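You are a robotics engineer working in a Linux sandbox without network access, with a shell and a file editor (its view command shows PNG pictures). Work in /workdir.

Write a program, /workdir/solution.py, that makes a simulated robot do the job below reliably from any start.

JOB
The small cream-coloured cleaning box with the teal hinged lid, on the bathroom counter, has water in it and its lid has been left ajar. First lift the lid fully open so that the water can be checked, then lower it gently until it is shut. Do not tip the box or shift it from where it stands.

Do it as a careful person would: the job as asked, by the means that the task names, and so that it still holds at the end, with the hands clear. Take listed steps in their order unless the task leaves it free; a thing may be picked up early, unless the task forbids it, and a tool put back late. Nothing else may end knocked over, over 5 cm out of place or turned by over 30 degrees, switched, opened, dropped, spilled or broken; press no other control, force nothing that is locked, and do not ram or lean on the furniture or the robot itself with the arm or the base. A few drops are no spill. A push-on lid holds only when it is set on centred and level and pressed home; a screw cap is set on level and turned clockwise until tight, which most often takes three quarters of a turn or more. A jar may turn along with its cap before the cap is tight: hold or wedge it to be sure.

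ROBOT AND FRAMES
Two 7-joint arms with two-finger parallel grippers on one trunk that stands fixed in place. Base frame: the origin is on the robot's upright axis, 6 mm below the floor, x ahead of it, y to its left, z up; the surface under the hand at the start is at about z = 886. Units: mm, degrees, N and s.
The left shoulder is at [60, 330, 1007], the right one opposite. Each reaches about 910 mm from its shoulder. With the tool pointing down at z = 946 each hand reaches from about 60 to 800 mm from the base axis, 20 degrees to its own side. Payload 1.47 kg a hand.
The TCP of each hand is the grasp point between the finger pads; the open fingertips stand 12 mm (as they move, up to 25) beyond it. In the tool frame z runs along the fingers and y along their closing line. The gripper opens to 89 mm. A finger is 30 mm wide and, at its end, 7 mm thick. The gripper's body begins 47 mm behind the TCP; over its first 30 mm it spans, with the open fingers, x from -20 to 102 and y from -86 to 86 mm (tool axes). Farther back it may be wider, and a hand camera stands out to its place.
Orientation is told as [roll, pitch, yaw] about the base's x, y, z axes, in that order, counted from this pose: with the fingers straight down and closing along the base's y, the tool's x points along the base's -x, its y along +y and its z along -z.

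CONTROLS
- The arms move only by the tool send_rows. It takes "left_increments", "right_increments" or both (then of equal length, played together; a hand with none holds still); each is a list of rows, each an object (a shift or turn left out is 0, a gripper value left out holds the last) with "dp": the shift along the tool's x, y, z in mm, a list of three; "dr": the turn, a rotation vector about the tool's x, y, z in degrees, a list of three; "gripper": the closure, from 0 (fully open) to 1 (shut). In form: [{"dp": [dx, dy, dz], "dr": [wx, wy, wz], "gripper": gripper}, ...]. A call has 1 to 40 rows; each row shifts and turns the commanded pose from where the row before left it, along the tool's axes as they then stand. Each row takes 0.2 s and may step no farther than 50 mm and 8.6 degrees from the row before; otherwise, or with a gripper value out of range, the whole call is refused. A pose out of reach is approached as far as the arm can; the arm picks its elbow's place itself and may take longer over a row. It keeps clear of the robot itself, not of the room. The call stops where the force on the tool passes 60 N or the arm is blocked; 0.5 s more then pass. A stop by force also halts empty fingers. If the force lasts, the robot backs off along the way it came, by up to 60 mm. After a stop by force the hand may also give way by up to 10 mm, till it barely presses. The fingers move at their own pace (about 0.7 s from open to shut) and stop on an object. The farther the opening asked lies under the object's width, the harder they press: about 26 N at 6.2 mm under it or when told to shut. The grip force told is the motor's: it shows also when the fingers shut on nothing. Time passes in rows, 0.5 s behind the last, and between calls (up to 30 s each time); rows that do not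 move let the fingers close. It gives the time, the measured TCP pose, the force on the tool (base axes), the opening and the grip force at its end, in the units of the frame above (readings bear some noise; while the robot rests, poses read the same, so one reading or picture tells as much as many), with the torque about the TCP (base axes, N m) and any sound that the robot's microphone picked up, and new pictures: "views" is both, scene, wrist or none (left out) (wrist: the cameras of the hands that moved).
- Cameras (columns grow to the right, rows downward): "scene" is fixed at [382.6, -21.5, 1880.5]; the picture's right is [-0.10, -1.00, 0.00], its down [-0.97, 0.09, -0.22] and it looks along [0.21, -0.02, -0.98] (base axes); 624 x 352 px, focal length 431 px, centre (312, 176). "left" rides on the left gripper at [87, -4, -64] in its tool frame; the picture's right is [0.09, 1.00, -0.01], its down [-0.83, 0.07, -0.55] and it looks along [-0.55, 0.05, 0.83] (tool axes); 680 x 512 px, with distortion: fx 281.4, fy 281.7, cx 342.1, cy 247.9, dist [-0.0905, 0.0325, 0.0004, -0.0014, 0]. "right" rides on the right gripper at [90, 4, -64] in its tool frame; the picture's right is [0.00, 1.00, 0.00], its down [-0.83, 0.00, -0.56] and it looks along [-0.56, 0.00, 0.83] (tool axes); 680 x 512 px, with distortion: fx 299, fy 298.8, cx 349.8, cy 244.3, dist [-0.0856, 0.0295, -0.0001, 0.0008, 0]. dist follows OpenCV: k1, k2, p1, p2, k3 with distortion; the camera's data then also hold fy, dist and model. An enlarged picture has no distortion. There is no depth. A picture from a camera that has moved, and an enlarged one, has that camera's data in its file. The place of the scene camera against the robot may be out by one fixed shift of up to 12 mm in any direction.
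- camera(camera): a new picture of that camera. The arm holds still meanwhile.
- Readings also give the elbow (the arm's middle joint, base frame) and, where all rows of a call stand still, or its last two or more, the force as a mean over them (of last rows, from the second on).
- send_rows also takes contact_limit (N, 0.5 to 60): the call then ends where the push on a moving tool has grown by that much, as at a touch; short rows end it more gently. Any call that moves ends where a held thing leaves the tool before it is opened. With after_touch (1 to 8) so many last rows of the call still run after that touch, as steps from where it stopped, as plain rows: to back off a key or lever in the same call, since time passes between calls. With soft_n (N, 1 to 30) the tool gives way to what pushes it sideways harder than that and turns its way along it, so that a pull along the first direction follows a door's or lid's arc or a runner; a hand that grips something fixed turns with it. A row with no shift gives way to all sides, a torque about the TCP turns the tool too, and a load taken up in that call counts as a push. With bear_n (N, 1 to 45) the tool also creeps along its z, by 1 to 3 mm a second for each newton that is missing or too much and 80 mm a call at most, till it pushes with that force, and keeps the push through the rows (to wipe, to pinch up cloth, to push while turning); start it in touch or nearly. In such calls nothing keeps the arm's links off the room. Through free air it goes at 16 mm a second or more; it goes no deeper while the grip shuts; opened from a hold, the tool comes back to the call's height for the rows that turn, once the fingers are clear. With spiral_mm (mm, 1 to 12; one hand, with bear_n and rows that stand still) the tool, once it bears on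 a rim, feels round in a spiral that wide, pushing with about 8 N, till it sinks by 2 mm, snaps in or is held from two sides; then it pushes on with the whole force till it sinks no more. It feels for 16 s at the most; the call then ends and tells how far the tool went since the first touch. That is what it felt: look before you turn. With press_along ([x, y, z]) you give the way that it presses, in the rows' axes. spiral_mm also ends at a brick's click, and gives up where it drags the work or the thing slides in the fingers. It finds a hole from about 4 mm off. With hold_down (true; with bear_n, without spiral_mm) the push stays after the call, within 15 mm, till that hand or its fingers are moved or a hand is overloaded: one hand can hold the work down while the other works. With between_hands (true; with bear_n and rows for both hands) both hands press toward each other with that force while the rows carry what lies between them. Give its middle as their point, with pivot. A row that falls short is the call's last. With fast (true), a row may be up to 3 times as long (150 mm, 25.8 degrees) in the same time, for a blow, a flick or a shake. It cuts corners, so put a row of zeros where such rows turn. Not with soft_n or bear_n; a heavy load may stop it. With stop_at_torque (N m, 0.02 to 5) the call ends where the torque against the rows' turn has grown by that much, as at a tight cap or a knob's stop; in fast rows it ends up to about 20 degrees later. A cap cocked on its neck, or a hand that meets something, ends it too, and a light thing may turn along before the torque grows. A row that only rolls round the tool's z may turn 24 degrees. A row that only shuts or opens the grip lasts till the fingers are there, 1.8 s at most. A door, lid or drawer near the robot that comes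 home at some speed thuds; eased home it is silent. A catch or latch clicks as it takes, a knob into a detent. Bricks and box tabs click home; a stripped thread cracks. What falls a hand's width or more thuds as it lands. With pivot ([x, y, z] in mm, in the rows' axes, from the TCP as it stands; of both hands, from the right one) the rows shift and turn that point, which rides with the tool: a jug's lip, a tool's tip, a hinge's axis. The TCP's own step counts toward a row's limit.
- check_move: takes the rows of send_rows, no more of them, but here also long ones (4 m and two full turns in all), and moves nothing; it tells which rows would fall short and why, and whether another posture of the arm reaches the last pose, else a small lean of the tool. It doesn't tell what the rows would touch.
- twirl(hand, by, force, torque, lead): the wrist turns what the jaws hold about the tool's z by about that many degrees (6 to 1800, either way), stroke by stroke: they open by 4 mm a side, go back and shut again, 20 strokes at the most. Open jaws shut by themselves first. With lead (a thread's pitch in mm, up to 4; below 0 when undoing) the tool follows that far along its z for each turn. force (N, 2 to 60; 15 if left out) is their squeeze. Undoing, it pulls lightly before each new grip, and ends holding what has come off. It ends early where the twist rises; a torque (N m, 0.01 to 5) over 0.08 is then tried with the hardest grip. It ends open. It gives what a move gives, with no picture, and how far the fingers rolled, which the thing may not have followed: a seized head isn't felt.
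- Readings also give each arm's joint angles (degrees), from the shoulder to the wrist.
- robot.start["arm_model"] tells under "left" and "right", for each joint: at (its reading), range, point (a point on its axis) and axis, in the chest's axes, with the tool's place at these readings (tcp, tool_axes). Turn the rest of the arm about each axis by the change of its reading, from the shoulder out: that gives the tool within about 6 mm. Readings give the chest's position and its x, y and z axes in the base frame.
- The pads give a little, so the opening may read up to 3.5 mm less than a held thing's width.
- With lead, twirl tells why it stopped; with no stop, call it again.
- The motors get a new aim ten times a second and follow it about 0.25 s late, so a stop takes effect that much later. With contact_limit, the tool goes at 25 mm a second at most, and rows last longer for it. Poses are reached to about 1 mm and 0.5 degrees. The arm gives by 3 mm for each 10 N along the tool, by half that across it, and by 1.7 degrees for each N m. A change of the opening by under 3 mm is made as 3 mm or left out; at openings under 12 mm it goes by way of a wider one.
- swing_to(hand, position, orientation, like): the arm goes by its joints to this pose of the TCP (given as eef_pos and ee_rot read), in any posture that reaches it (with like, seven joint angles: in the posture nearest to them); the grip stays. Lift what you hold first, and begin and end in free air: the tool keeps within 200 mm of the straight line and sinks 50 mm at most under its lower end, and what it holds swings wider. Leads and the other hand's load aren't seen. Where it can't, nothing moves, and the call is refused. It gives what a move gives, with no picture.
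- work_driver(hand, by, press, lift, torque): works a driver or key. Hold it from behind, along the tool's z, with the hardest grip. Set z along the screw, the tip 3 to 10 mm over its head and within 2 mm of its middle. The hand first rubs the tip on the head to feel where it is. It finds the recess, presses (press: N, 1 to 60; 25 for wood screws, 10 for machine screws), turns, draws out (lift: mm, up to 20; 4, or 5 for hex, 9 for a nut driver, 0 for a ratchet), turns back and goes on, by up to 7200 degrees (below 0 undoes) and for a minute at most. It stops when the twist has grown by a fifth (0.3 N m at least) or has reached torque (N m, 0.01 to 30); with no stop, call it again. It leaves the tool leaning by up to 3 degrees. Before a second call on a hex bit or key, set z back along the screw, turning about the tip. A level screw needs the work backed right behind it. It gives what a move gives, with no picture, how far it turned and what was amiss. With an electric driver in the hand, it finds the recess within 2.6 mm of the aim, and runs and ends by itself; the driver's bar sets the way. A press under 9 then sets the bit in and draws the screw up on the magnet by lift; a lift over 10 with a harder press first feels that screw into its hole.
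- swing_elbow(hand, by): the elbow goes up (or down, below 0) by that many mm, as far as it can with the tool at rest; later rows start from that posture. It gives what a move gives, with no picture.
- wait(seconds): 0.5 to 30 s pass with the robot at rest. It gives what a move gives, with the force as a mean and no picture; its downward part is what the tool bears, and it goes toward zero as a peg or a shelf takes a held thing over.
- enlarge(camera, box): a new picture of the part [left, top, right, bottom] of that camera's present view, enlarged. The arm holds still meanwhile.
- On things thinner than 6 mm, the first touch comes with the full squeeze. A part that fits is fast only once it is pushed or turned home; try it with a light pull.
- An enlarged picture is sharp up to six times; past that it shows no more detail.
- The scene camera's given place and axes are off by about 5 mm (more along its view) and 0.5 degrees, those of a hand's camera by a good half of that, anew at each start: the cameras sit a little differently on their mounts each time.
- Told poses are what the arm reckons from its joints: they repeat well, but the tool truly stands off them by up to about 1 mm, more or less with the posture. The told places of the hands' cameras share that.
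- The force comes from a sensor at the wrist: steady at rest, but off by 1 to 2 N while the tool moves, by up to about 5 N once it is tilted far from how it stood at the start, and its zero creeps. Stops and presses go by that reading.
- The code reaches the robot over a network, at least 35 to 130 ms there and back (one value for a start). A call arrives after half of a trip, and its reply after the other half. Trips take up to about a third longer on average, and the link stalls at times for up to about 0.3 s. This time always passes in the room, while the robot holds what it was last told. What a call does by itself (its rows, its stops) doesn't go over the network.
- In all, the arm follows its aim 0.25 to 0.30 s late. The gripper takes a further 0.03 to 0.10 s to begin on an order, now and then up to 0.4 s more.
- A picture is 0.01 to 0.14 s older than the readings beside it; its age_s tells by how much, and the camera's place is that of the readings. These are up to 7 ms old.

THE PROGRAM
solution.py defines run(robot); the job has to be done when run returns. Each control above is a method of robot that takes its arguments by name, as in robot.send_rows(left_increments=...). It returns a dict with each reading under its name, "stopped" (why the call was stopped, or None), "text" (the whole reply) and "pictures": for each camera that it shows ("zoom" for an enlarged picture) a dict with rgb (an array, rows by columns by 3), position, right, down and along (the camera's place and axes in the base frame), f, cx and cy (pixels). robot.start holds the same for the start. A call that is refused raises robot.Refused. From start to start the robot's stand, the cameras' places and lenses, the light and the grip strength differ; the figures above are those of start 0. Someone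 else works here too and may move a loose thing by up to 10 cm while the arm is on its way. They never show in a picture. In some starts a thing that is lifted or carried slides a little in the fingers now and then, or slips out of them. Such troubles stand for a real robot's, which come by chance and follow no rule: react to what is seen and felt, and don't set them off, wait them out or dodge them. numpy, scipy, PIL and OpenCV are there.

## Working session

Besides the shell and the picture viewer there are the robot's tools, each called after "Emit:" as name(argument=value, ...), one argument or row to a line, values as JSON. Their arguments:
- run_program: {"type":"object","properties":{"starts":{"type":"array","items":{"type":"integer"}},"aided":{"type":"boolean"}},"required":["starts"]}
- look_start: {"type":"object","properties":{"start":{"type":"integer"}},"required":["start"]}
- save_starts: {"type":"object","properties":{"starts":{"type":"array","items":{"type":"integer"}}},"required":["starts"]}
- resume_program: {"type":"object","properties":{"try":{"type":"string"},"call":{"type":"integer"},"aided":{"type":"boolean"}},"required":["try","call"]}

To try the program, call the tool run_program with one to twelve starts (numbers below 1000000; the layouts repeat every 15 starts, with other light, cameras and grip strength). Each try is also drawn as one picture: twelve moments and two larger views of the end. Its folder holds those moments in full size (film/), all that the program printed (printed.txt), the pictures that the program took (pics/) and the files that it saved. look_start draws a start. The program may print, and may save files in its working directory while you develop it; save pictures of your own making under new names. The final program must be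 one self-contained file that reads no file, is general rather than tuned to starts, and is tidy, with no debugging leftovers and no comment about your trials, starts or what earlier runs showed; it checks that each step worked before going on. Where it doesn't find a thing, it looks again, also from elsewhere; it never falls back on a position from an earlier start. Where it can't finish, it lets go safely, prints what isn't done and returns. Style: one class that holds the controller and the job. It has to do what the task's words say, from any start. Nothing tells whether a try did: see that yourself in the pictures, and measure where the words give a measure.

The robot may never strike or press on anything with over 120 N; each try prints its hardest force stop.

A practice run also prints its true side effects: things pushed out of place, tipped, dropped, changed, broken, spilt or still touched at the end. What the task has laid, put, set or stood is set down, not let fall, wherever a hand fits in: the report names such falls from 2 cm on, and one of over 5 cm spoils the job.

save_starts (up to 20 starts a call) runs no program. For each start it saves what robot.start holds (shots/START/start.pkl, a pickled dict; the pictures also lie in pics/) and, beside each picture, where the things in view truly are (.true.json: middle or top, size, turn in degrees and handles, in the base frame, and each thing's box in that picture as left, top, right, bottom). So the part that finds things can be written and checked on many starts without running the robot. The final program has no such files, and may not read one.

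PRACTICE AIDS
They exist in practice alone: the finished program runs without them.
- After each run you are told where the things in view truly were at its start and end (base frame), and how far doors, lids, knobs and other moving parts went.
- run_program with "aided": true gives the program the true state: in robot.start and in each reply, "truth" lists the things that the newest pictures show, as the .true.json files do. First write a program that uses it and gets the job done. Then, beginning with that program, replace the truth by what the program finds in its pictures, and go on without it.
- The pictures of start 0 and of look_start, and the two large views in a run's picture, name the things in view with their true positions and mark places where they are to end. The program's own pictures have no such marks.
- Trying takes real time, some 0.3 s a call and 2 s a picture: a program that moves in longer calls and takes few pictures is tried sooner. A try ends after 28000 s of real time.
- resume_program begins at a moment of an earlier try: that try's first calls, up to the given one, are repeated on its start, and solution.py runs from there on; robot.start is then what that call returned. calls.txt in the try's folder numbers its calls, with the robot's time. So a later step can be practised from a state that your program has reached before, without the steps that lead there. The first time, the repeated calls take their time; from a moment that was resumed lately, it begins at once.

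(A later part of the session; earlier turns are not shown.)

View /workdir/m_wrist.png

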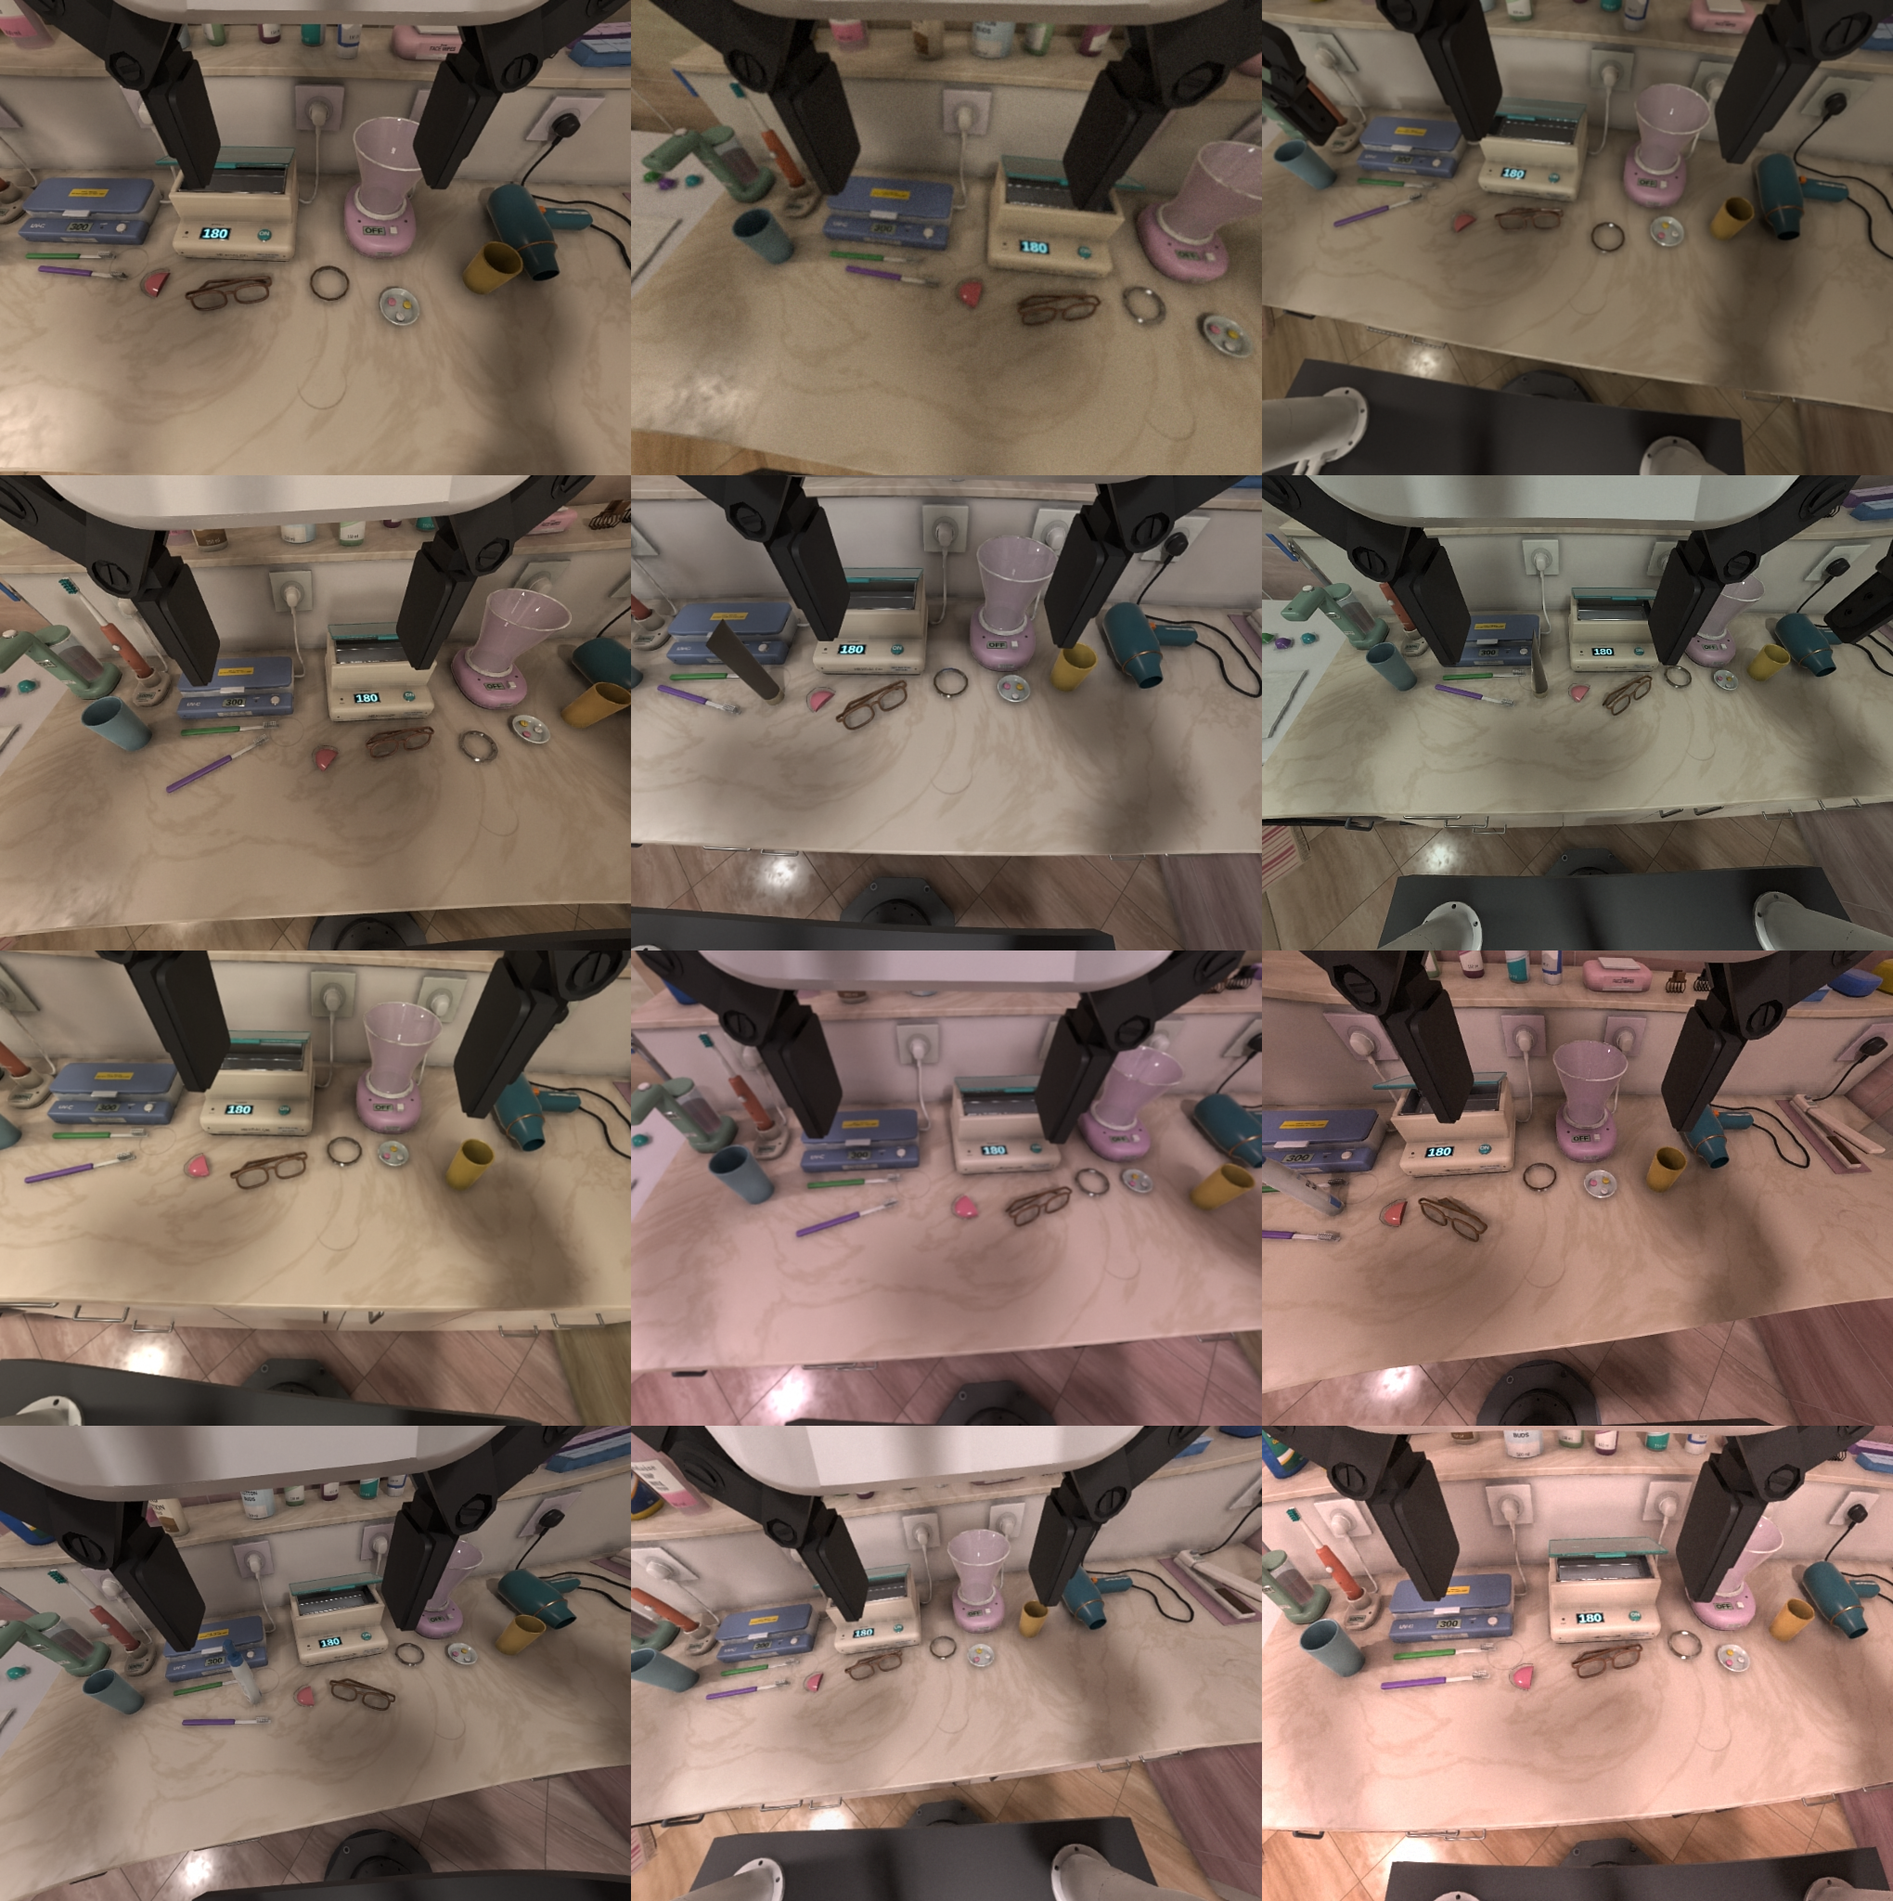

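```bash
cd /workdir; cat > lib.py <<'E'
import numpy as np, pickle, cv2
from scipy.spatial.transform import Rotation as Rot
R0=np.diag([-1.,1.,-1.])
class Base:
    def __init__(s,robot):
        s.r=robot; s.st=robot.start; s.n=0
    def pose(s,h):
        return np.array(s.st[h+'_eef_pos'],float), Rot.from_euler('xyz',s.st[h+'_ee_rot'],degrees=True).as_matrix()@R0
    def rows(s,h,way,step=40,turn=8,grip=None):
        p,R=s.pose(h); out=[]
        for q,Q in way:
            w=Rot.from_matrix(R.T@Q).as_rotvec()
            n=max(1,int(np.ceil(max(np.linalg.norm(q-p)/step,np.degrees(np.linalg.norm(w))/turn))))
            d=(q-p)/n; dR=Rot.from_rotvec(w/n).as_matrix()
            for i in range(n):
                row={'dp':(R.T@d).tolist(),'dr':np.degrees(w/n).tolist()}
                if grip is not None: row['gripper']=grip
                out.append(row); R=R@dR
            p=q
        return out
    def move(s,h,way,step=40,turn=8,grip=None,**kw):
        rows=s.rows(h,way,step,turn,grip)
        for i in range(0,len(rows),40):
            s.st=s.r.send_rows(**{h+'_increments':rows[i:i+40]},**kw)
            if s.st['stopped']: print('STOP',s.st['stopped']); break
        p,R=s.pose(h)
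        print(h,'at',p,'err',np.round(p-way[-1][0],1),round(np.degrees(Rot.from_matrix(R.T@way[-1][1]).magnitude()),1),'F',s.st[h+'_ft_force'],s.st[h+'_joint angles'],s.st[h+'_elbow'])
    def lid(s,st=None):
        t=(st or s.st)['truth']
        if isinstance(t,dict): t=t['things']
        return [x for x in t if x['name']=='ultrasonic cleaner lid'][0]
    def save(s,pic,name):
        pickle.dump(pic,open(name+'.pkl','wb'))
def E(r,p,y): return Rot.from_euler('xyz',[r,p,y],degrees=True).as_matrix()@R0
def project(pic,P):
    P=np.atleast_2d(P)-pic['position']
    x,y,z=P@pic['right'],P@pic['down'],P@pic['along']
    x,y=x/z,y/z
    if pic.get('dist') is not None:
        k1,k2,p1,p2,k3=pic['dist']; r=x*x+y*y; k=1+k1*r+k2*r*r+k3*r**3
        x,y=x*k+2*p1*x*y+p2*(r+2*x*x),y*k+p1*(r+2*y*y)+2*p2*x*y
    return np.stack([x*pic['f']+pic['cx'],y*pic.get('fy',pic['f'])+pic['cy']],1)
E
cat > e1.py <<'E'
def run(robot):
    s=Base(robot)
    print(type(robot.start['truth']))
    L=s.lid(); print(L)
    H=np.array(L['pivot']); c=H+[-80,0,-10]
    def shot(h,name,half=130):
        r=robot.camera(camera=h); pic=r['pictures'][h]; s.save(pic,name)
        u=project(pic,c)[0]; d=np.linalg.norm(c-pic['position']); w=pic['f']*half/d
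        Hh,W=pic['rgb'].shape[:2]
        box=[int(max(0,u[0]-w*1.2)),int(max(0,u[1]-w)),int(min(W,u[0]+w*1.2)),int(min(Hh,u[1]+w))]
        r=robot.enlarge(camera=h,box=box); z=r['pictures']['zoom']; s.save(z,name+'z')
        print(name,box,{k:(v if k!='rgb' else v.shape) for k,v in z.items()})
        return r
    r=shot('scene','sc'); print(r['text'])
    s.move('left',[(np.array([330,330,1260.]),E(0,0,0))])
    print(s.st['text'])
    s.move('right',[(H+[-190,0,150],E(0,0,0))]); shot('right','a')
    s.move('right',[(H+[-220,0,40],E(0,-20,0))]); shot('right','b')
    s.move('right',[(H+[-220,0,200],E(0,0,0)),(H+[-70,0,180],E(0,10,0))]); shot('right','c')
    s.move('right',[(H+[-300,-200,250],E(0,0,0))])
    s.move('left',[(H+[-130,210,200],E(0,0,-80)),(H+[-130,190,50],E(0,-25,-80))]); shot('left','d')
    s.move('left',[(H+[-130,210,200],E(0,0,-80))])
E
cat lib.py e1.py > solution.py
```

```text
(no output)
```

Emit:
run_program(
  starts=[0],
  aided=true,
)

```text
start 0: the program ran to its end; ended at 15 s after 17 calls; force stops 0; side effects: none; picture: runs/002_start0/film.png
truly, at the start (base frame, mm): ultrasonic cleaner lid middle [632.0, -42.0, 1021.0], turned to 25.0 degrees (shut 0.0, open 98.0); dental retainer middle [472.0, 101.0, 890.0], turned -13.0 degrees; ultrasonic cleaner start button middle [539.0, -93.0, 933.0], slid to -0.0 (shut 0.0, open 3.0); spectacles middle [452.0, -42.0, 906.0], turned -79.0 degrees; silver bangle middle [469.0, -202.0, 890.0], turned -6.0 degrees; tablet middle [409.0, -310.0, 892.0], turned -151.0 degrees; ultraviolet steriliser start button middle [567.0, 176.0, 918.0], slid to -0.0 (shut 0.0, open 3.0); tablet middle [434.0, -301.0, 892.0], turned -43.0 degrees; pill dish middle [425.0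, -310.0, 891.0], turned -43.0 degrees; toothbrush middle [487.0, 234.0, 894.0], turned -95.0 degrees; tablet middle [429.0, -325.0, 892.0], turned 65.0 degrees; facial steamer switch middle [548.0, -312.0, 930.0], slid to 0.0 (shut 0.0, open 12.0); toothbrush middle [522.0, 273.0, 894.0], turned -90.0 degrees; ultraviolet steriliser plug middle [745.0, 124.0, 1041.0], turned -92.0 degrees; ultrasonic cleaner plug middle [732.0, -186.0, 1041.0], turned -92.0 degrees; steriliser lid middle [635.0, 258.0, 935.0], turned to -0.0 degrees (shut 0.0, open 100.0)
truly, at the end (base frame, mm): ultrasonic cleaner lid middle [632.0, -42.0, 1021.0], turned to 25.0 degrees (shut 0.0, open 98.0); ultraviolet steriliser start button middle [567.0, 176.0, 918.0], slid to -0.0 (shut 0.0, open 3.0); ultraviolet steriliser plug middle [745.0, 124.0, 1041.0], turned -92.0 degrees; steriliser lid middle [635.0, 258.0, 935.0], turned to -0.0 degrees (shut 0.0, open 100.0); toothbrush middle [487.0, 234.0, 894.0], turned -95.0 degrees; toothbrush head middle [663.0, 467.0, 1093.0], turned -92.0 degrees; toothbrush middle [522.0, 273.0, 894.0], turned -90.0 degrees; hand lotion pump bottle pump middle [820.0, 202.0, 1274.0], slid to -0.0 (shut 0.0, open 12.0); hand lotion pump bottle middle [823.0, 197.0, 1179.0], turned -150.0 degrees; ultraviolet steriliser middle [617.0, 259.0, 908.0], turned -92.0 degrees; dental retainer middle [472.0, 101.0, 890.0], turned -13.0 degrees; electric toothbrush button middle [649.0, 468.0, 1013.0], slid to -0.0 (shut 0.0, open 3.0); facial steamer switch middle [548.0, -312.0, 930.0], slid to 0.0 (shut 0.0, open 12.0); tablet middle [409.0, -310.0, 892.0], turned -151.0 degrees; tablet middle [434.0, -301.0, 892.0], turned -43.0 degrees; pill dish middle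 [425.0, -310.0, 891.0], turned -43.0 degrees
truly, parts that move: ultrasonic cleaner lid turns from 0 (shut) to 98 (open) degrees: 25 at the start, 25 to 25 on the way, 25 at the end; ultrasonic cleaner start button slides from 0 (shut) to 3 (open) mm: -0 at the start, -0 to -0 on the way, -0 at the end; ultraviolet steriliser start button slides from 0 (shut) to 3 (open) mm: -0 at the start, -0 to -0 on the way, -0 at the end; facial steamer switch slides from 0 (shut) to 12 (open) mm: 0 at the start, 0 to 0 on the way, 0 at the end; steriliser lid turns from 0 (shut) to 100 (open) degrees: -0 at the start, -0 to -0 on the way, -0 at the end; electric toothbrush button slides from 0 (shut) to 3 (open) mm: -0 at the start, -0 to -0 on the way, -0 at the end; hand lotion pump bottle pump slides from 0 (shut) to 12 (open) mm: -0 at the start, -0 to -0 on the way, -0 at the end
16.7, -163.9]
left_elbow: [-8.9, 411.1, 1285.0]
right_eef_pos: [354.3, -167.2, 1237.6]
right_ee_rot: [0.1, 0.0, 0.0]
right_ft_force: [-0.1, -0.2, 0.1]
right_ft_torque: [0.03, -0.02, 0.0]
right_width: 88.8
right_gripper_force: 0.1
right_joint angles: [68.0, -21.0, -26.5, 89.1, -9.8, 109.6, -140.3]
right_elbow: [58.9, -395.0, 1297.1]
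left joints allow a turn about the tool's z of: [70.0, -360.0]
chest position: [0.2, -0.1, 1007.1]
chest axes: [[1.0, 0.0, 0.0], [0.0, 1.0, 0.0], [0.0, 0.0, 1.0]]
right at [ 500.1  -44.  1145.6] err [ 0.1  0.  -1.4] 0.1 F [0.0, 0.2, -0.4] [60.7, 14.9, -35.0, 71.4, 8.5, 96.3, -152.5] [144.1, -243.0, 1278.8]
a [191, 155, 503, 415] {'position': array([ 409.8,  -40.8, 1208.7]), 'right': array([ 0.0036,  1.    , -0.0012]), 'down': array([ 0.8256, -0.0023,  0.5643]), 'along': array([ 0.5643, -0.003 , -0.8256]), 'f': 566.3, 'cx': 346.2, 'cy': 174.4, 'age_s': 0.022, 'rgb': (513, 680, 3)}
right at [ 470.5  -44.9 1038.5] err [ 0.5 -0.9  1.5] 0.4 F [-0.1, -0.7, 0.4] [69.5, -8.9, -28.1, 118.8, -21.3, 55.2, -128.5] [82.9, -338.1, 1304.1]
b [166, 188, 528, 489] {'position': array([ 364.3,  -40.7, 1065.4]), 'right': array([0.007 , 1.    , 0.0017]), 'down': array([ 0.5798, -0.0055,  0.8148]), 'along': array([ 0.8147, -0.0047, -0.5798]), 'f': 480.7, 'cx': 345.6, 'cy': 93.6, 'age_s': 0.036, 'rgb': (513, 680, 3)}
right at [ 524.1  -43.6 1188.9] err [-95.9   0.4  11.9] 6.2 F [-0.1, 0.3, -0.1] [38.3, 40.0, -32.4, 21.5, 25.5, 124.3, -154.2] [252.1, -214.1, 1203.0]
c [201, 133, 492, 375] {'position': array([ 437.7,  -40.5, 1257.2]), 'right': array([-0.0019,  1.    , -0.0025]), 'down': array([0.8613, 0.0029, 0.508 ]), 'along': array([ 0.508 , -0.0012, -0.8613]), 'f': 612.6, 'cx': 347.7, 'cy': 235.5, 'age_s': 0.021, 'rgb': (513, 680, 3)}
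right at [ 389.  -243.9 1246.9] err [-1.   0.1 -0.1] 0.1 F [-0.2, 0.1, 0.2] [65.0, -21.3, -33.8, 85.6, -12.7, 111.8, -151.7] [59.2, -401.9, 1296.0]
left at [ 492.6  214.  1215.7] err [-67.4  68.  168.7] 34.4 F [-0.2, -0.1, 0.0] [160.6, -67.0, -32.5, 65.2, -86.2, 150.3, -175.3] [306.9, 386.9, 1161.9]
d [201, 257, 388, 413] {'position': array([ 441.2,  284.2, 1278.9]), 'right': array([0.78  , 0.6258, 0.0049]), 'down': array([ 0.5186, -0.6507,  0.5547]), 'along': array([ 0.3502, -0.43  , -0.8321]), 'f': 885.0, 'cx': 496.6, 'cy': -28.8, 'age_s': 0.042, 'rgb': (513, 680, 3)}
left at [ 492.3  214.4 1216.1] err [-67.7  48.4  19.1] 23.8 F [-0.3, 0.2, 0.0] [160.5, -66.9, -32.5, 65.3, -86.2, 150.2, -175.3] [306.9, 387.9, 1163.0]
```

```bash
cd /workdir; ls runs/002_start0 runs/002_start0/pics; head -30 runs/002_start0/printed.txt; python3 -c "
from PIL import Image
import pickle
W=Image.new('RGB',(680*3,513*2))
for k,n in enumerate(['scz','az','bz','cz','dz','b']):
    im=Image.fromarray(pickle.load(open(f'runs/002_start0/{n}.pkl','rb'))['rgb'])
    W.paste(im.rotate(180) if k else im,(680*(k%3),513*(k//3)))
W.save('m1.png')
"
```

```text
runs/002_start0:
a.pkl
az.pkl
b.pkl
bz.pkl
c.pkl
calls.txt
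cz.pkl
d.pkl
dz.pkl
film
film.png
pics
printed.txt
sc.pkl
scz.pkl
solution.py

runs/002_start0/pics:
000_left.json
000_left.png
000_right.json
000_right.png
000_scene.json
000_scene.png
001_scene.json
001_scene.png
002_zoom.json
002_zoom.png
005_right.json
005_right.png
006_zoom.json
006_zoom.png
009_right.json
009_right.png
010_zoom.json
010_zoom.png
012_right.json
012_right.png
013_zoom.json
013_zoom.png
017_left.json
017_left.png
018_zoom.json
018_zoom.png
<class 'list'>
{'name': 'ultrasonic cleaner lid', 'centre': [632.0, -42.0, 1021.0], 'handles': [[570.0, -39.0, 1050.0]], 'moves': 'turns', 'axis': [0.04, 1.0, 0.0], 'pivot': [690.0, -44.0, 997.0], 'now': 25.0, 'shut_open': [0.0, 98.0]}
sc [239, 100, 385, 222] {'position': array([ 382.6,  -21.5, 1880.5]), 'right': array([-0.0955, -0.9954,  0.    ]), 'down': array([-0.9721,  0.0933, -0.2152]), 'along': array([ 0.2142, -0.0206, -0.9766]), 'f': 1244.1, 'cx': 312.0, 'cy': 219.3, 'age_s': 0.035, 'rgb': (352, 624, 3)}
2.89 times; it has an f, cx and cy of its own
left at [ 329.7  330.1 1259.7] err [-0.3  0.1 -0.3] 0.2 F [0.3, 0.0, -0.1] [39.6, -30.2, -21.0, 91.3, -11.5, 116.7, -163.9] [-8.9, 411.1, 1285.0]
clock: 2.1
left_eef_pos: [329.7, 330.1, 1259.7]
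left_ee_rot: [-0.2, 0.0, 0.0]
left_ft_force: [0.3, 0.0, -0.1]
left_ft_torque: [0.0, 0.03, 0.0]
left_width: 88.8
left_gripper_force: 0.0
left_joint angles: [39.6, -30.2, -21.0, 91.3, -11.5, 116.7, -163.9]
left_elbow: [-8.9, 411.1, 1285.0]
right_eef_pos: [354.3, -167.2, 1237.6]
right_ee_rot: [0.1, 0.0, 0.0]
right_ft_force: [-0.1, -0.2, 0.1]
right_ft_torque: [0.03, -0.02, 0.0]
right_width: 88.8
right_gripper_force: 0.1
right_joint angles: [68.0, -21.0, -26.5, 89.1, -9.8, 109.6, -140.3]
right_elbow: [58.9, -395.0, 1297.1]
left joints allow a turn about the tool's z of: [70.0, -360.0]
chest position: [0.2, -0.1, 1007.1]
chest axes: [[1.0, 0.0, 0.0], [0.0, 1.0, 0.0], [0.0, 0.0, 1.0]]
right at [ 500.1  -44.  1145.6] err [ 0.1  0.  -1.4] 0.1 F [0.0, 0.2, -0.4] [60.7, 14.9, -35.0, 71.4, 8.5, 96.3, -152.5] [144.1, -243.0, 1278.8]
a [191, 155, 503, 415] {'position': array([ 409.8,  -40.8, 1208.7]), 'right': array([ 0.0036,  1.    , -0.0012]), 'down': array([ 0.8256, -0.0023,  0.5643]), 'along': array([ 0.5643, -0.003 , -0.8256]), 'f': 566.3, 'cx': 346.2, 'cy': 174.4, 'age_s': 0.022, 'rgb': (513, 680, 3)}
right at [ 470.5  -44.9 1038.5] err [ 0.5 -0.9  1.5] 0.4 F [-0.1, -0.7, 0.4] [69.5, -8.9, -28.1, 118.8, -21.3, 55.2, -128.5] [82.9, -338.1, 1304.1]
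b [166, 188, 528, 489] {'position': array([ 364.3,  -40.7, 1065.4]), 'right': array([0.007 , 1.    , 0.0017]), 'down': array([ 0.5798, -0.0055,  0.8148]), 'along': array([ 0.8147, -0.0047, -0.5798]), 'f': 480.7, 'cx': 345.6, 'cy': 93.6, 'age_s': 0.036, 'rgb': (513, 680, 3)}
right at [ 524.1  -43.6 1188.9] err [-95.9   0.4  11.9] 6.2 F [-0.1, 0.3, -0.1] [38.3, 40.0, -32.4, 21.5, 25.5, 124.3, -154.2] [252.1, -214.1, 1203.0]
```

View /workdir/m1.png

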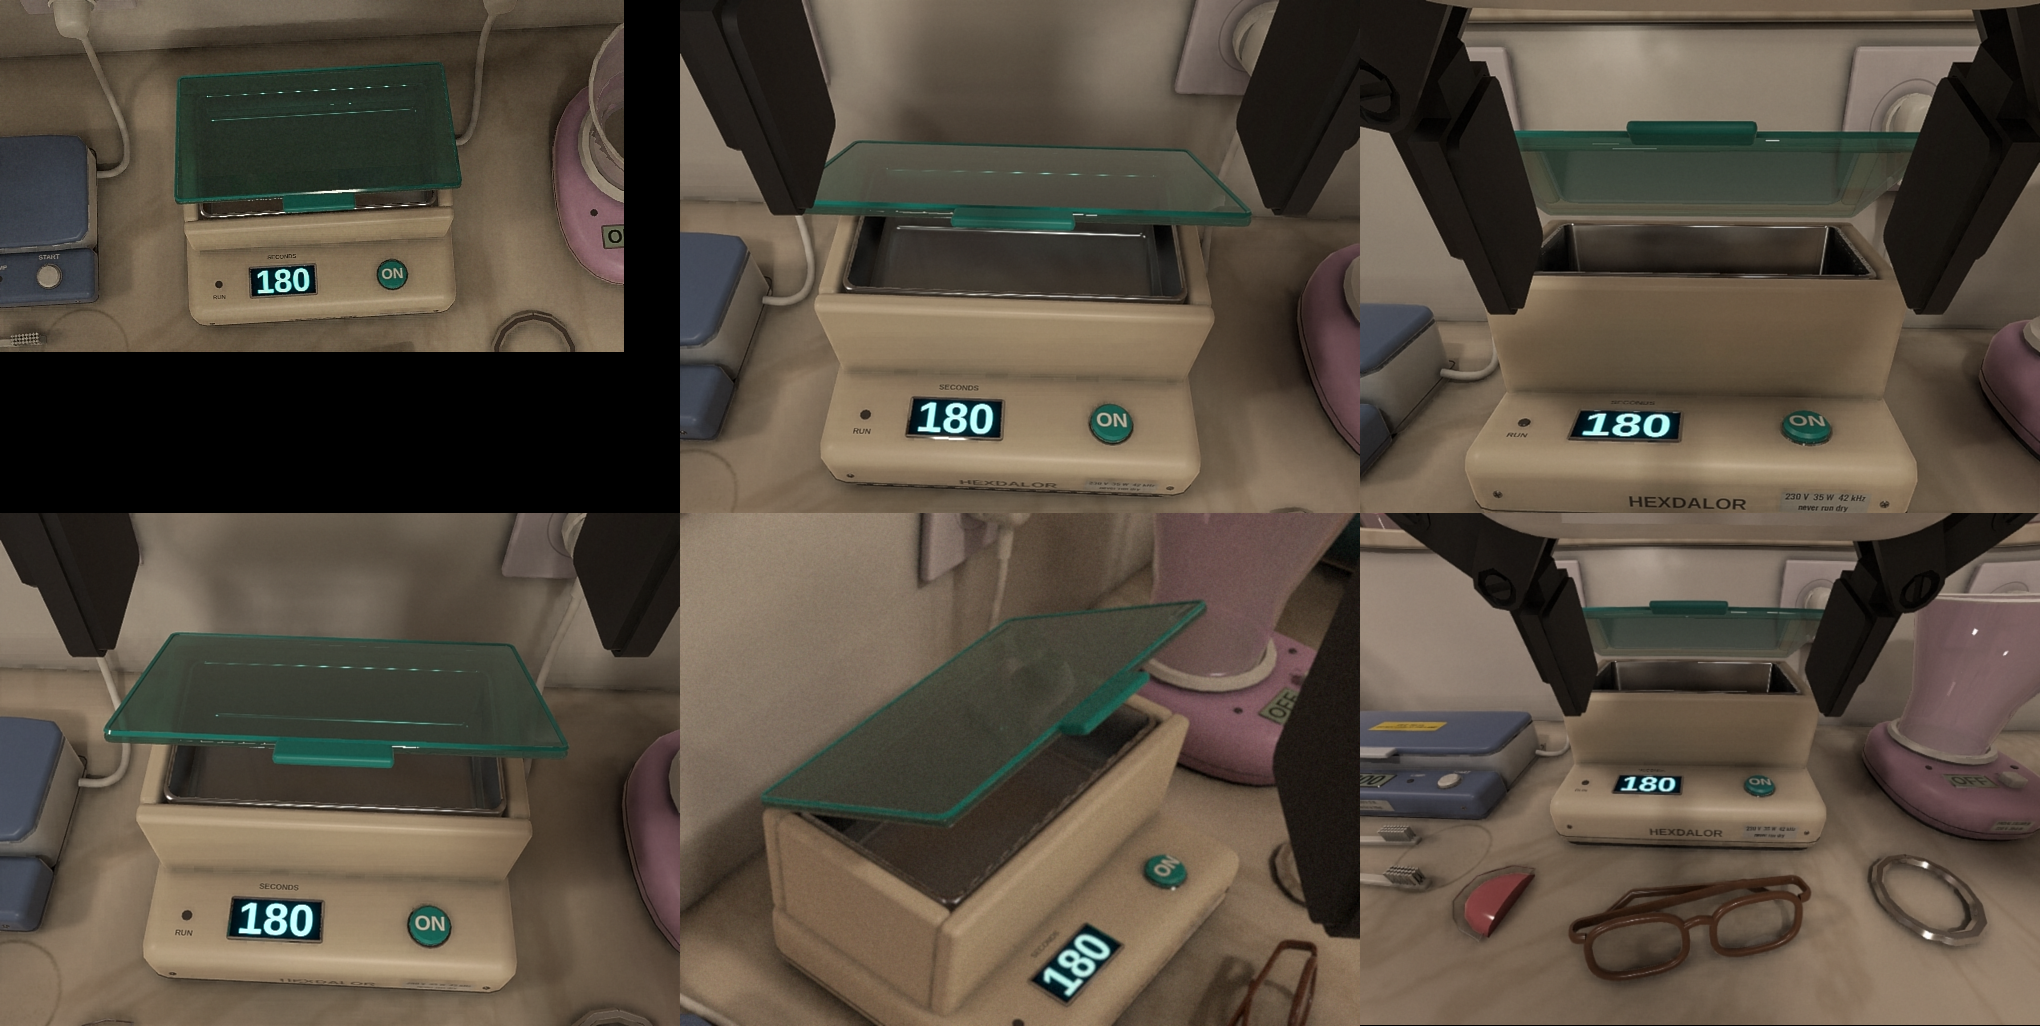

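View /workdir/runs/002_start0/film.png

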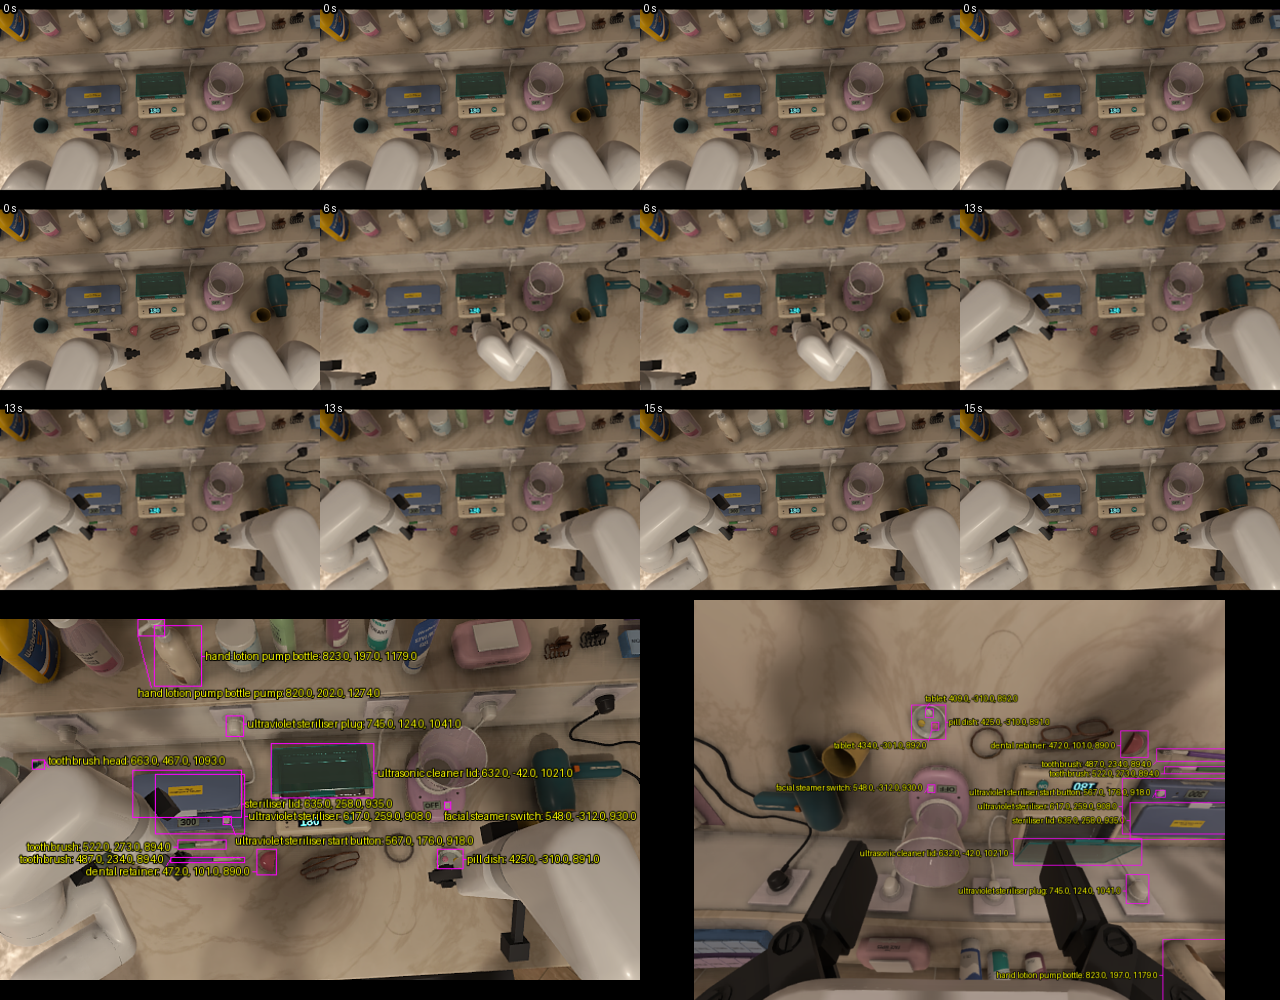

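```bash
cd /workdir; cat > tri.py <<'E'
from lib import *
P={n:pickle.load(open(f'runs/002_start0/{n}.pkl','rb')) for n in ['scz','az','bz','cz','dz','b','a','c']}
off={'scz':(0,0),'az':(680,0),'bz':(1360,0),'cz':(0,513),'dz':(680,513)}
def ray(n,u,v):
    p=P[n]; u-=off[n][0]; v-=off[n][1]
    if n!='scz': u=679-u; v=512-v
    d=p['along']+p['right']*(u-p['cx'])/p['f']+p['down']*(v-p['cy'])/p['f']
    return p['position'],d/np.linalg.norm(d)
def tri(**k):
    A=np.zeros((3,3));b=np.zeros(3);rs=[]
    for n,uv in k.items():
        o,d=ray(n,*uv); M=np.eye(3)-np.outer(d,d); A+=M;b+=M@o; rs.append((o,M))
    X=np.linalg.solve(A,b)
    return X,[round(np.linalg.norm(M@(X-o)),1) for o,M in rs]
H=np.array([690,-44,997.]); a=np.arctan2(-0.04,1); B=Rot.from_euler('z',a).as_matrix()
for name,k in dict(
 lidFR=dict(az=(1251,213),cz=(568,746),dz=(1204,601)),
 lidFL=dict(cz=(105,731),dz=(951,820)),
 lidBL=dict(az=(856,142),cz=(172,633),dz=(763,797)),
 lidBR=dict(az=(1188,151),cz=(515,645),dz=(1010,619)),
 tabL=dict(az=(952,219),bz=(1628,122),cz=(273,756),dz=(1080,727)),
 tabR=dict(az=(1075,222),bz=(1756,122),cz=(393,760),dz=(1149,677)),
 btn=dict(az=(1111,421),bz=(1807,423),cz=(430,923),dz=(1166,868)),
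 run=dict(az=(865,414),bz=(1524,423),cz=(187,915)),
 dTL=dict(az=(910,397),bz=(1579,410),cz=(231,897),dz=(1031,994)),
 dTR=dict(az=(1005,399),bz=(1683,411),cz=(323,899),dz=(1089,923)),
 dBR=dict(az=(1003,440),bz=(1680,443),cz=(321,941),dz=(1125,939)),
 dBL=dict(az=(905,437),bz=(1567,442),cz=(226,939),dz=(1068,1018)),
 tankFL=dict(az=(839,294),bz=(1533,277),cz=(160,812),dz=(951,909)),
 tankFR=dict(az=(1190,304),bz=(1882,280),cz=(508,819)),
 boxFL=dict(az=(816,304),cz=(137,816),dz=(944,924)),
 boxFR=dict(az=(1214,314),cz=(531,826),dz=(1188,720)),
).items():
    X,r=tri(**k); q=B.T@(X-H); t=np.radians(25)
    print(name,np.round(q,1),r,'lid frame r,n',np.round([-q[0]*np.cos(t)+q[2]*np.sin(t),q[0]*np.sin(t)+q[2]*np.cos(t)],1))
E
python3 tri.py; python3 - <<'E'
import json,glob,numpy as np
from scipy.spatial.transform import Rotation as Rot
import collections
D=collections.defaultdict(list)
for s in range(20):
    T={}
    for f in glob.glob(f'/workdir/shots/{s}/pics/*.true.json'):
        for x in json.load(open(f))['things']: T[x['name']]=x
    l=T['ultrasonic cleaner lid']; H=np.array(l['pivot']); a=np.arctan2(-l['axis'][0],l['axis'][1]); B=Rot.from_euler('z',a).as_matrix()
    for n,x in T.items():
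        c=x.get('centre') or x.get('top')
        D[n].append((s,np.round(B.T@(np.array(c)-H)),x.get('size'),np.array(x.get('foot_top_z',[np.nan]*2))-H[2]))
for n,v in D.items():
    A=np.array([x[1] for x in v]); print(n,len(v),A.min(0),A.max(0),v[0][2],v[0][3],[x[0] for x in v] if len(v)<6 else '')
E
```

```text
lidFR [-110.6  -96.1   54.7] [np.float64(0.6), np.float64(3.4), np.float64(4.1)] lid frame r,n [123.3   2.8]
lidFL [-107.9   94.6   48. ] [np.float64(4.5), np.float64(4.5)] lid frame r,n [118.1  -2.2]
lidBL [-0.6 95.1 -0.1] [np.float64(1.4), np.float64(2.2), np.float64(3.5)] lid frame r,n [ 0.6 -0.3]
lidBR [ -5.5 -99.2   3.9] [np.float64(0.7), np.float64(2.6), np.float64(2.9)] lid frame r,n [6.7 1.2]
tabL [-119.1   21.7   54.5] [np.float64(1.2), np.float64(0.5), np.float64(2.3), np.float64(3.7)] lid frame r,n [131.   -0.9]
tabR [-121.3  -25.9   55.6] [np.float64(2.1), np.float64(0.7), np.float64(3.7), np.float64(5.3)] lid frame r,n [133.4  -0.9]
btn [-148.5  -55.   -60.1] [np.float64(2.4), np.float64(0.8), np.float64(3.9), np.float64(7.0)] lid frame r,n [ 109.2 -117.3]
run [-144.    76.8  -65.3] [np.float64(0.1), np.float64(0.1), np.float64(0.2)] lid frame r,n [ 102.8 -120.1]
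dTL [-136.1   54.6  -67.2] [np.float64(3.9), np.float64(4.1), np.float64(4.1), np.float64(11.7)] lid frame r,n [  94.9 -118.4]
dTR [-136.5    2.2  -63.4] [np.float64(3.2), np.float64(1.2), np.float64(4.0), np.float64(8.1)] lid frame r,n [  96.9 -115.1]
dBR [-159.2    1.9  -63.7] [np.float64(2.0), np.float64(0.1), np.float64(3.3), np.float64(5.3)] lid frame r,n [ 117.4 -125. ]
dBL [-158.8   54.7  -69. ] [np.float64(3.6), np.float64(3.8), np.float64(3.5), np.float64(10.6)] lid frame r,n [ 114.8 -129.6]
tankFL [-107.2   82.   -10.8] [np.float64(3.3), np.float64(9.1), np.float64(3.5), np.float64(5.1)] lid frame r,n [ 92.7 -55.1]
tankFR [-107.5  -88.6   -7.4] [np.float64(0.1), np.float64(0.0), np.float64(0.1)] lid frame r,n [ 94.3 -52.2]
boxFL [-112.8   95.6  -10.8] [np.float64(1.1), np.float64(0.7), np.float64(1.7)] lid frame r,n [ 97.7 -57.5]
boxFR [-119.1  -96.7   -3.2] [np.float64(2.3), np.float64(5.2), np.float64(7.4)] lid frame r,n [106.6 -53.2]
ultrasonic cleaner lid 20 [-58.  -1.  24.] [-57.   1.  25.] None [nan nan] 
dental retainer 16 [-253.   93. -107.] [-196.  160. -106.] [62.0, 45.0, 11.0] [-112. -101.] 
ultrasonic cleaner start button 16 [-150.  -56.  -64.] [-148.  -54.  -64.] None [nan nan] 
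spectacles 18 [-272.  -54.  -91.] [-220.   12.  -90.] [138.0, 50.0, 41.0] [-111.  -70.] 
silver bangle 12 [-245. -178. -107.] [-190. -146. -107.] [73.0, 74.0, 11.0] [-113. -102.] 
tablet 12 [-250. -323. -105.] [-168. -239. -104.] [13.0, 13.0, 6.0] [-108. -103.] 
ultraviolet steriliser start button 10 [-133.  215.  -79.] [-131.  215.  -79.] None [nan nan] 
pill dish 12 [-254. -319. -106.] [-182. -239. -105.] [63.0, 63.0, 11.0] [-111. -100.] 
toothbrush 13 [-279.  256. -104.] [-181.  312. -102.] [173.0, 11.0, 16.0] [-111.  -95.] 
facial steamer switch 11 [-132. -275.  -67.] [-130. -273.  -66.] None [nan nan] 
ultraviolet steriliser plug 3 [ 47. 169.  44.] [ 48. 170.  44.] [35.0, 35.0, 51.0] [26. 61.] [0, 2, 15]
ultrasonic cleaner plug 7 [  47. -140.   44.] [  48. -139.   44.] [35.0, 35.0, 51.0] [26. 61.] 
steriliser lid 3 [-68. 299. -62.] [-66. 300. -62.] None [nan nan] [0, 8, 15]
ultrasonic cleaner 10 [-88.  -1. -59.] [-87.   0. -58.] [210.0, 177.0, 105.0] [-111.   -6.] 
rinsing cup 7 [-231. -421.  -74.] [-191. -361.  -71.] [56.0, 53.0, 79.0] [-111.  -31.] 
hand cream tube 2 [-229.  176.  -28.] [-229.  176.  -28.] [52.0, 36.0, 165.0] [-111.   54.] [3, 18]
facial steamer 6 [ -78. -261.  -26.] [ -77. -259.  -25.] [136.0, 172.0, 171.0] [-111.   60.] 
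face mist spray pump 1 [-236.  215.   64.] [-236.  215.   64.] None [nan nan] [7]
face mist spray 1 [-236.  215.  -36.] [-236.  215.  -36.] [30.0, 30.0, 151.0] [-111.   40.] [7]
styling gel tube 1 [ 118. -188.  187.] [ 118. -188.  187.] [53.0, 37.0, 146.0] [114. 260.] [9]
ultraviolet steriliser 1 [-85. 300. -89.] [-85. 300. -89.] [240.0, 130.0, 44.0] [-111.  -67.] [15]
```

```bash
cd /workdir; cat > e2.py <<'E'
def run(robot):
    s=Base(robot)
    L=s.lid(); print(L)
    H=np.array(L['pivot']); yaw=np.degrees(np.arctan2(-L['axis'][0],L['axis'][1])); B=Rot.from_euler('z',yaw,degrees=True).as_matrix()
    h='left' if H[1]>0 else 'right'; o='right' if h=='left' else 'left'; sg=1 if h=='left' else -1
    def shot(cam,name,c,half=130):
        r=robot.camera(camera=cam); pic=r['pictures'][cam]; s.save(pic,name)
        u=project(pic,c)[0]; d=np.linalg.norm(c-pic['position']); w=pic['f']*half/d
        Hh,W=pic['rgb'].shape[:2]
        box=[int(max(0,u[0]-w*1.33)),int(max(0,u[1]-w)),int(min(W,u[0]+w*1.33)),int(min(Hh,u[1]+w))]
        r=robot.enlarge(camera=cam,box=box); z=r['pictures']['zoom']; z['tcp']=s.pose(h); s.save(z,name+'z')
    def pose(tip,p):
        R=E(0,p-90,yaw); return H+B@np.array([tip[0],0,tip[1]])-25*R[:,2],R
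    s.move(o,[(np.array([400,-sg*400,1150.]),E(0,0,0)),(H+B@np.array([-150,-sg*300,110.]),E(0,-35,sg*50))])
    s.move(h,[(np.array([380,sg*100,1200.]),E(0,-30,0)),pose((-150,100),45)],grip=1)
    s.st=robot.send_rows(**{h+'_increments':[{}]*3}); print(s.st['text']); print(s.st.keys())
    shot(o,'fing',s.pose(h)[0],50); shot(o,'hand',s.pose(h)[0]+[-50,0,20],140); shot(h,'own',s.pose(h)[0],40)
    shot('scene','ledge',H+[40,0,100],130); shot(o,'ledge2',H+[40,0,100],130)
E
cat lib.py e2.py > solution.py
```

```text
(no output)
```

Emit:
run_program(
  starts=[0],
  aided=true,
)

```text
start 0: the program ran to its end; ended at 10 s after 13 calls; force stops 0; side effects: none; picture: runs/003_start0/film.png
truly, at the start (base frame, mm): ultrasonic cleaner lid middle [632.0, -42.0, 1021.0], turned to 25.0 degrees (shut 0.0, open 98.0); dental retainer middle [472.0, 101.0, 890.0], turned -13.0 degrees; ultrasonic cleaner start button middle [539.0, -93.0, 933.0], slid to -0.0 (shut 0.0, open 3.0); spectacles middle [452.0, -42.0, 906.0], turned -79.0 degrees; silver bangle middle [469.0, -202.0, 890.0], turned -6.0 degrees; tablet middle [409.0, -310.0, 892.0], turned -151.0 degrees; ultraviolet steriliser start button middle [567.0, 176.0, 918.0], slid to -0.0 (shut 0.0, open 3.0); tablet middle [434.0, -301.0, 892.0], turned -43.0 degrees; pill dish middle [425.0, -310.0, 891.0], turned -43.0 degrees; toothbrush middle [487.0, 234.0, 894.0], turned -95.0 degrees; tablet middle [429.0, -325.0, 892.0], turned 65.0 degrees; facial steamer switch middle [548.0, -312.0, 930.0], slid to 0.0 (shut 0.0, open 12.0); toothbrush middle [522.0, 273.0, 894.0], turned -90.0 degrees; ultraviolet steriliser plug middle [745.0, 124.0, 1041.0], turned -92.0 degrees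; ultrasonic cleaner plug middle [732.0, -186.0, 1041.0], turned -92.0 degrees; steriliser lid middle [635.0, 258.0, 935.0], turned to -0.0 degrees (shut 0.0, open 100.0)
truly, at the end (base frame, mm): ultrasonic cleaner lid middle [632.0, -42.0, 1021.0], turned to 25.0 degrees (shut 0.0, open 98.0); ultrasonic cleaner start button middle [539.0, -93.0, 933.0], slid to -0.0 (shut 0.0, open 3.0); steriliser lid middle [635.0, 258.0, 935.0], turned to -0.0 degrees (shut 0.0, open 100.0); ultraviolet steriliser start button middle [567.0, 176.0, 918.0], slid to -0.0 (shut 0.0, open 3.0); ultrasonic cleaner middle [603.0, -41.0, 938.0], turned -92.0 degrees; ultraviolet steriliser middle [617.0, 259.0, 908.0], turned -92.0 degrees; toothbrush middle [522.0, 273.0, 894.0], turned -90.0 degrees; spectacles middle [452.0, -42.0, 906.0], turned -79.0 degrees; toothbrush middle [487.0, 234.0, 894.0], turned -95.0 degrees; toothbrush head middle [663.0, 467.0, 1093.0], turned -92.0 degrees; ultraviolet steriliser plug middle [745.0, 124.0, 1041.0], turned -92.0 degrees; ultrasonic cleaner plug middle [732.0, -186.0, 1041.0], turned -92.0 degrees; dental retainer middle [472.0, 101.0, 890.0], turned -13.0 degrees; electric toothbrush middle [665.0, 467.0, 978.0], turned -92.0 degrees; ultraviolet steriliser cord middle [707.0, 122.0, 927.0]; silver bangle middle [469.0, -202.0, 890.0], turned -6.0 degrees
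truly, parts that move: ultrasonic cleaner lid turns from 0 (shut) to 98 (open) degrees: 25 at the start, 25 to 25 on the way, 25 at the end; ultrasonic cleaner start button slides from 0 (shut) to 3 (open) mm: -0 at the start, -0 to -0 on the way, -0 at the end; ultraviolet steriliser start button slides from 0 (shut) to 3 (open) mm: -0 at the start, -0 to -0 on the way, -0 at the end; facial steamer switch slides from 0 (shut) to 12 (open) mm: 0 at the start, 0 to 0 on the way, 0 at the end; steriliser lid turns from 0 (shut) to 100 (open) degrees: -0 at the start, -0 to -0 on the way, -0 at the end; electric toothbrush button slides from 0 (shut) to 3 (open) mm: -0 at the start, -0 to -0 on the way, -0 at the end
{'name': 'ultrasonic cleaner lid', 'centre': [632.0, -42.0, 1021.0], 'handles': [[570.0, -39.0, 1050.0]], 'moves': 'turns', 'axis': [0.04, 1.0, 0.0], 'pivot': [690.0, -44.0, 997.0], 'now': 25.0, 'shut_open': [0.0, 98.0]}
left at [ 551.3  263.5 1107.5] err [-0.8  1.7  0.5] 0.1 F [-1.6, 0.1, 1.4] [120.1, -97.8, -42.6, 113.8, -79.7, 101.3, -175.3] [239.1, 568.1, 1005.0]
right at [ 522.9  -37.7 1115.4] err [ 0.4 -0.4  0.7] 0.4 F [-0.6, -0.7, 1.3] [59.0, -10.0, -16.4, 117.6, -47.0, 47.1, -110.2] [72.0, -339.2, 1303.7]
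clock: 8.3
left_eef_pos: [551.4, 263.3, 1107.6]
left_ee_rot: [0.0, -35.1, -49.9]
left_ft_force: [-1.9, -0.1, 1.5]
left_mean force: [-1.8, -0.06, 1.4]
left_ft_torque: [0.11, -0.15, 0.13]
left_width: 88.8
left_gripper_force: 0.0
left_joint angles: [120.1, -97.8, -42.6, 113.8, -79.7, 101.2, -175.3]
left_elbow: [239.1, 567.9, 1005.2]
right_eef_pos: [522.4, -37.6, 1114.7]
right_ee_rot: [-0.3, -44.8, -2.2]
right_ft_force: [-0.5, -0.8, 1.1]
right_mean force: [-0.52, -0.87, 1.16]
right_ft_torque: [0.08, 0.07, 0.09]
right_width: 0.0
right_gripper_force: 19.2
right_joint angles: [59.0, -10.1, -16.4, 117.7, -47.2, 47.0, -110.1]
right_elbow: [72.0, -339.2, 1303.7]
right joints allow a turn about the tool's z of: [290.0, -60.0]
chest position: [0.2, -0.1, 1007.1]
chest axes: [[1.0, 0.0, 0.0], [0.0, 1.0, 0.0], [0.0, 0.0, 1.0]]
dict_keys(['stopped', 'text', 'clock', 'left_eef_pos', 'left_ee_rot', 'left_ft_force', 'left_mean force', 'left_ft_torque', 'left_width', 'left_gripper_force', 'left_joint angles', 'left_elbow', 'right_eef_pos', 'right_ee_rot', 'right_ft_force', 'right_mean force', 'right_ft_torque', 'right_width', 'right_gripper_force', 'right_joint angles', 'right_elbow', "right joints allow a turn about the tool's z of", 'chest position', 'chest axes', 'truth', 'pictures'])
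```

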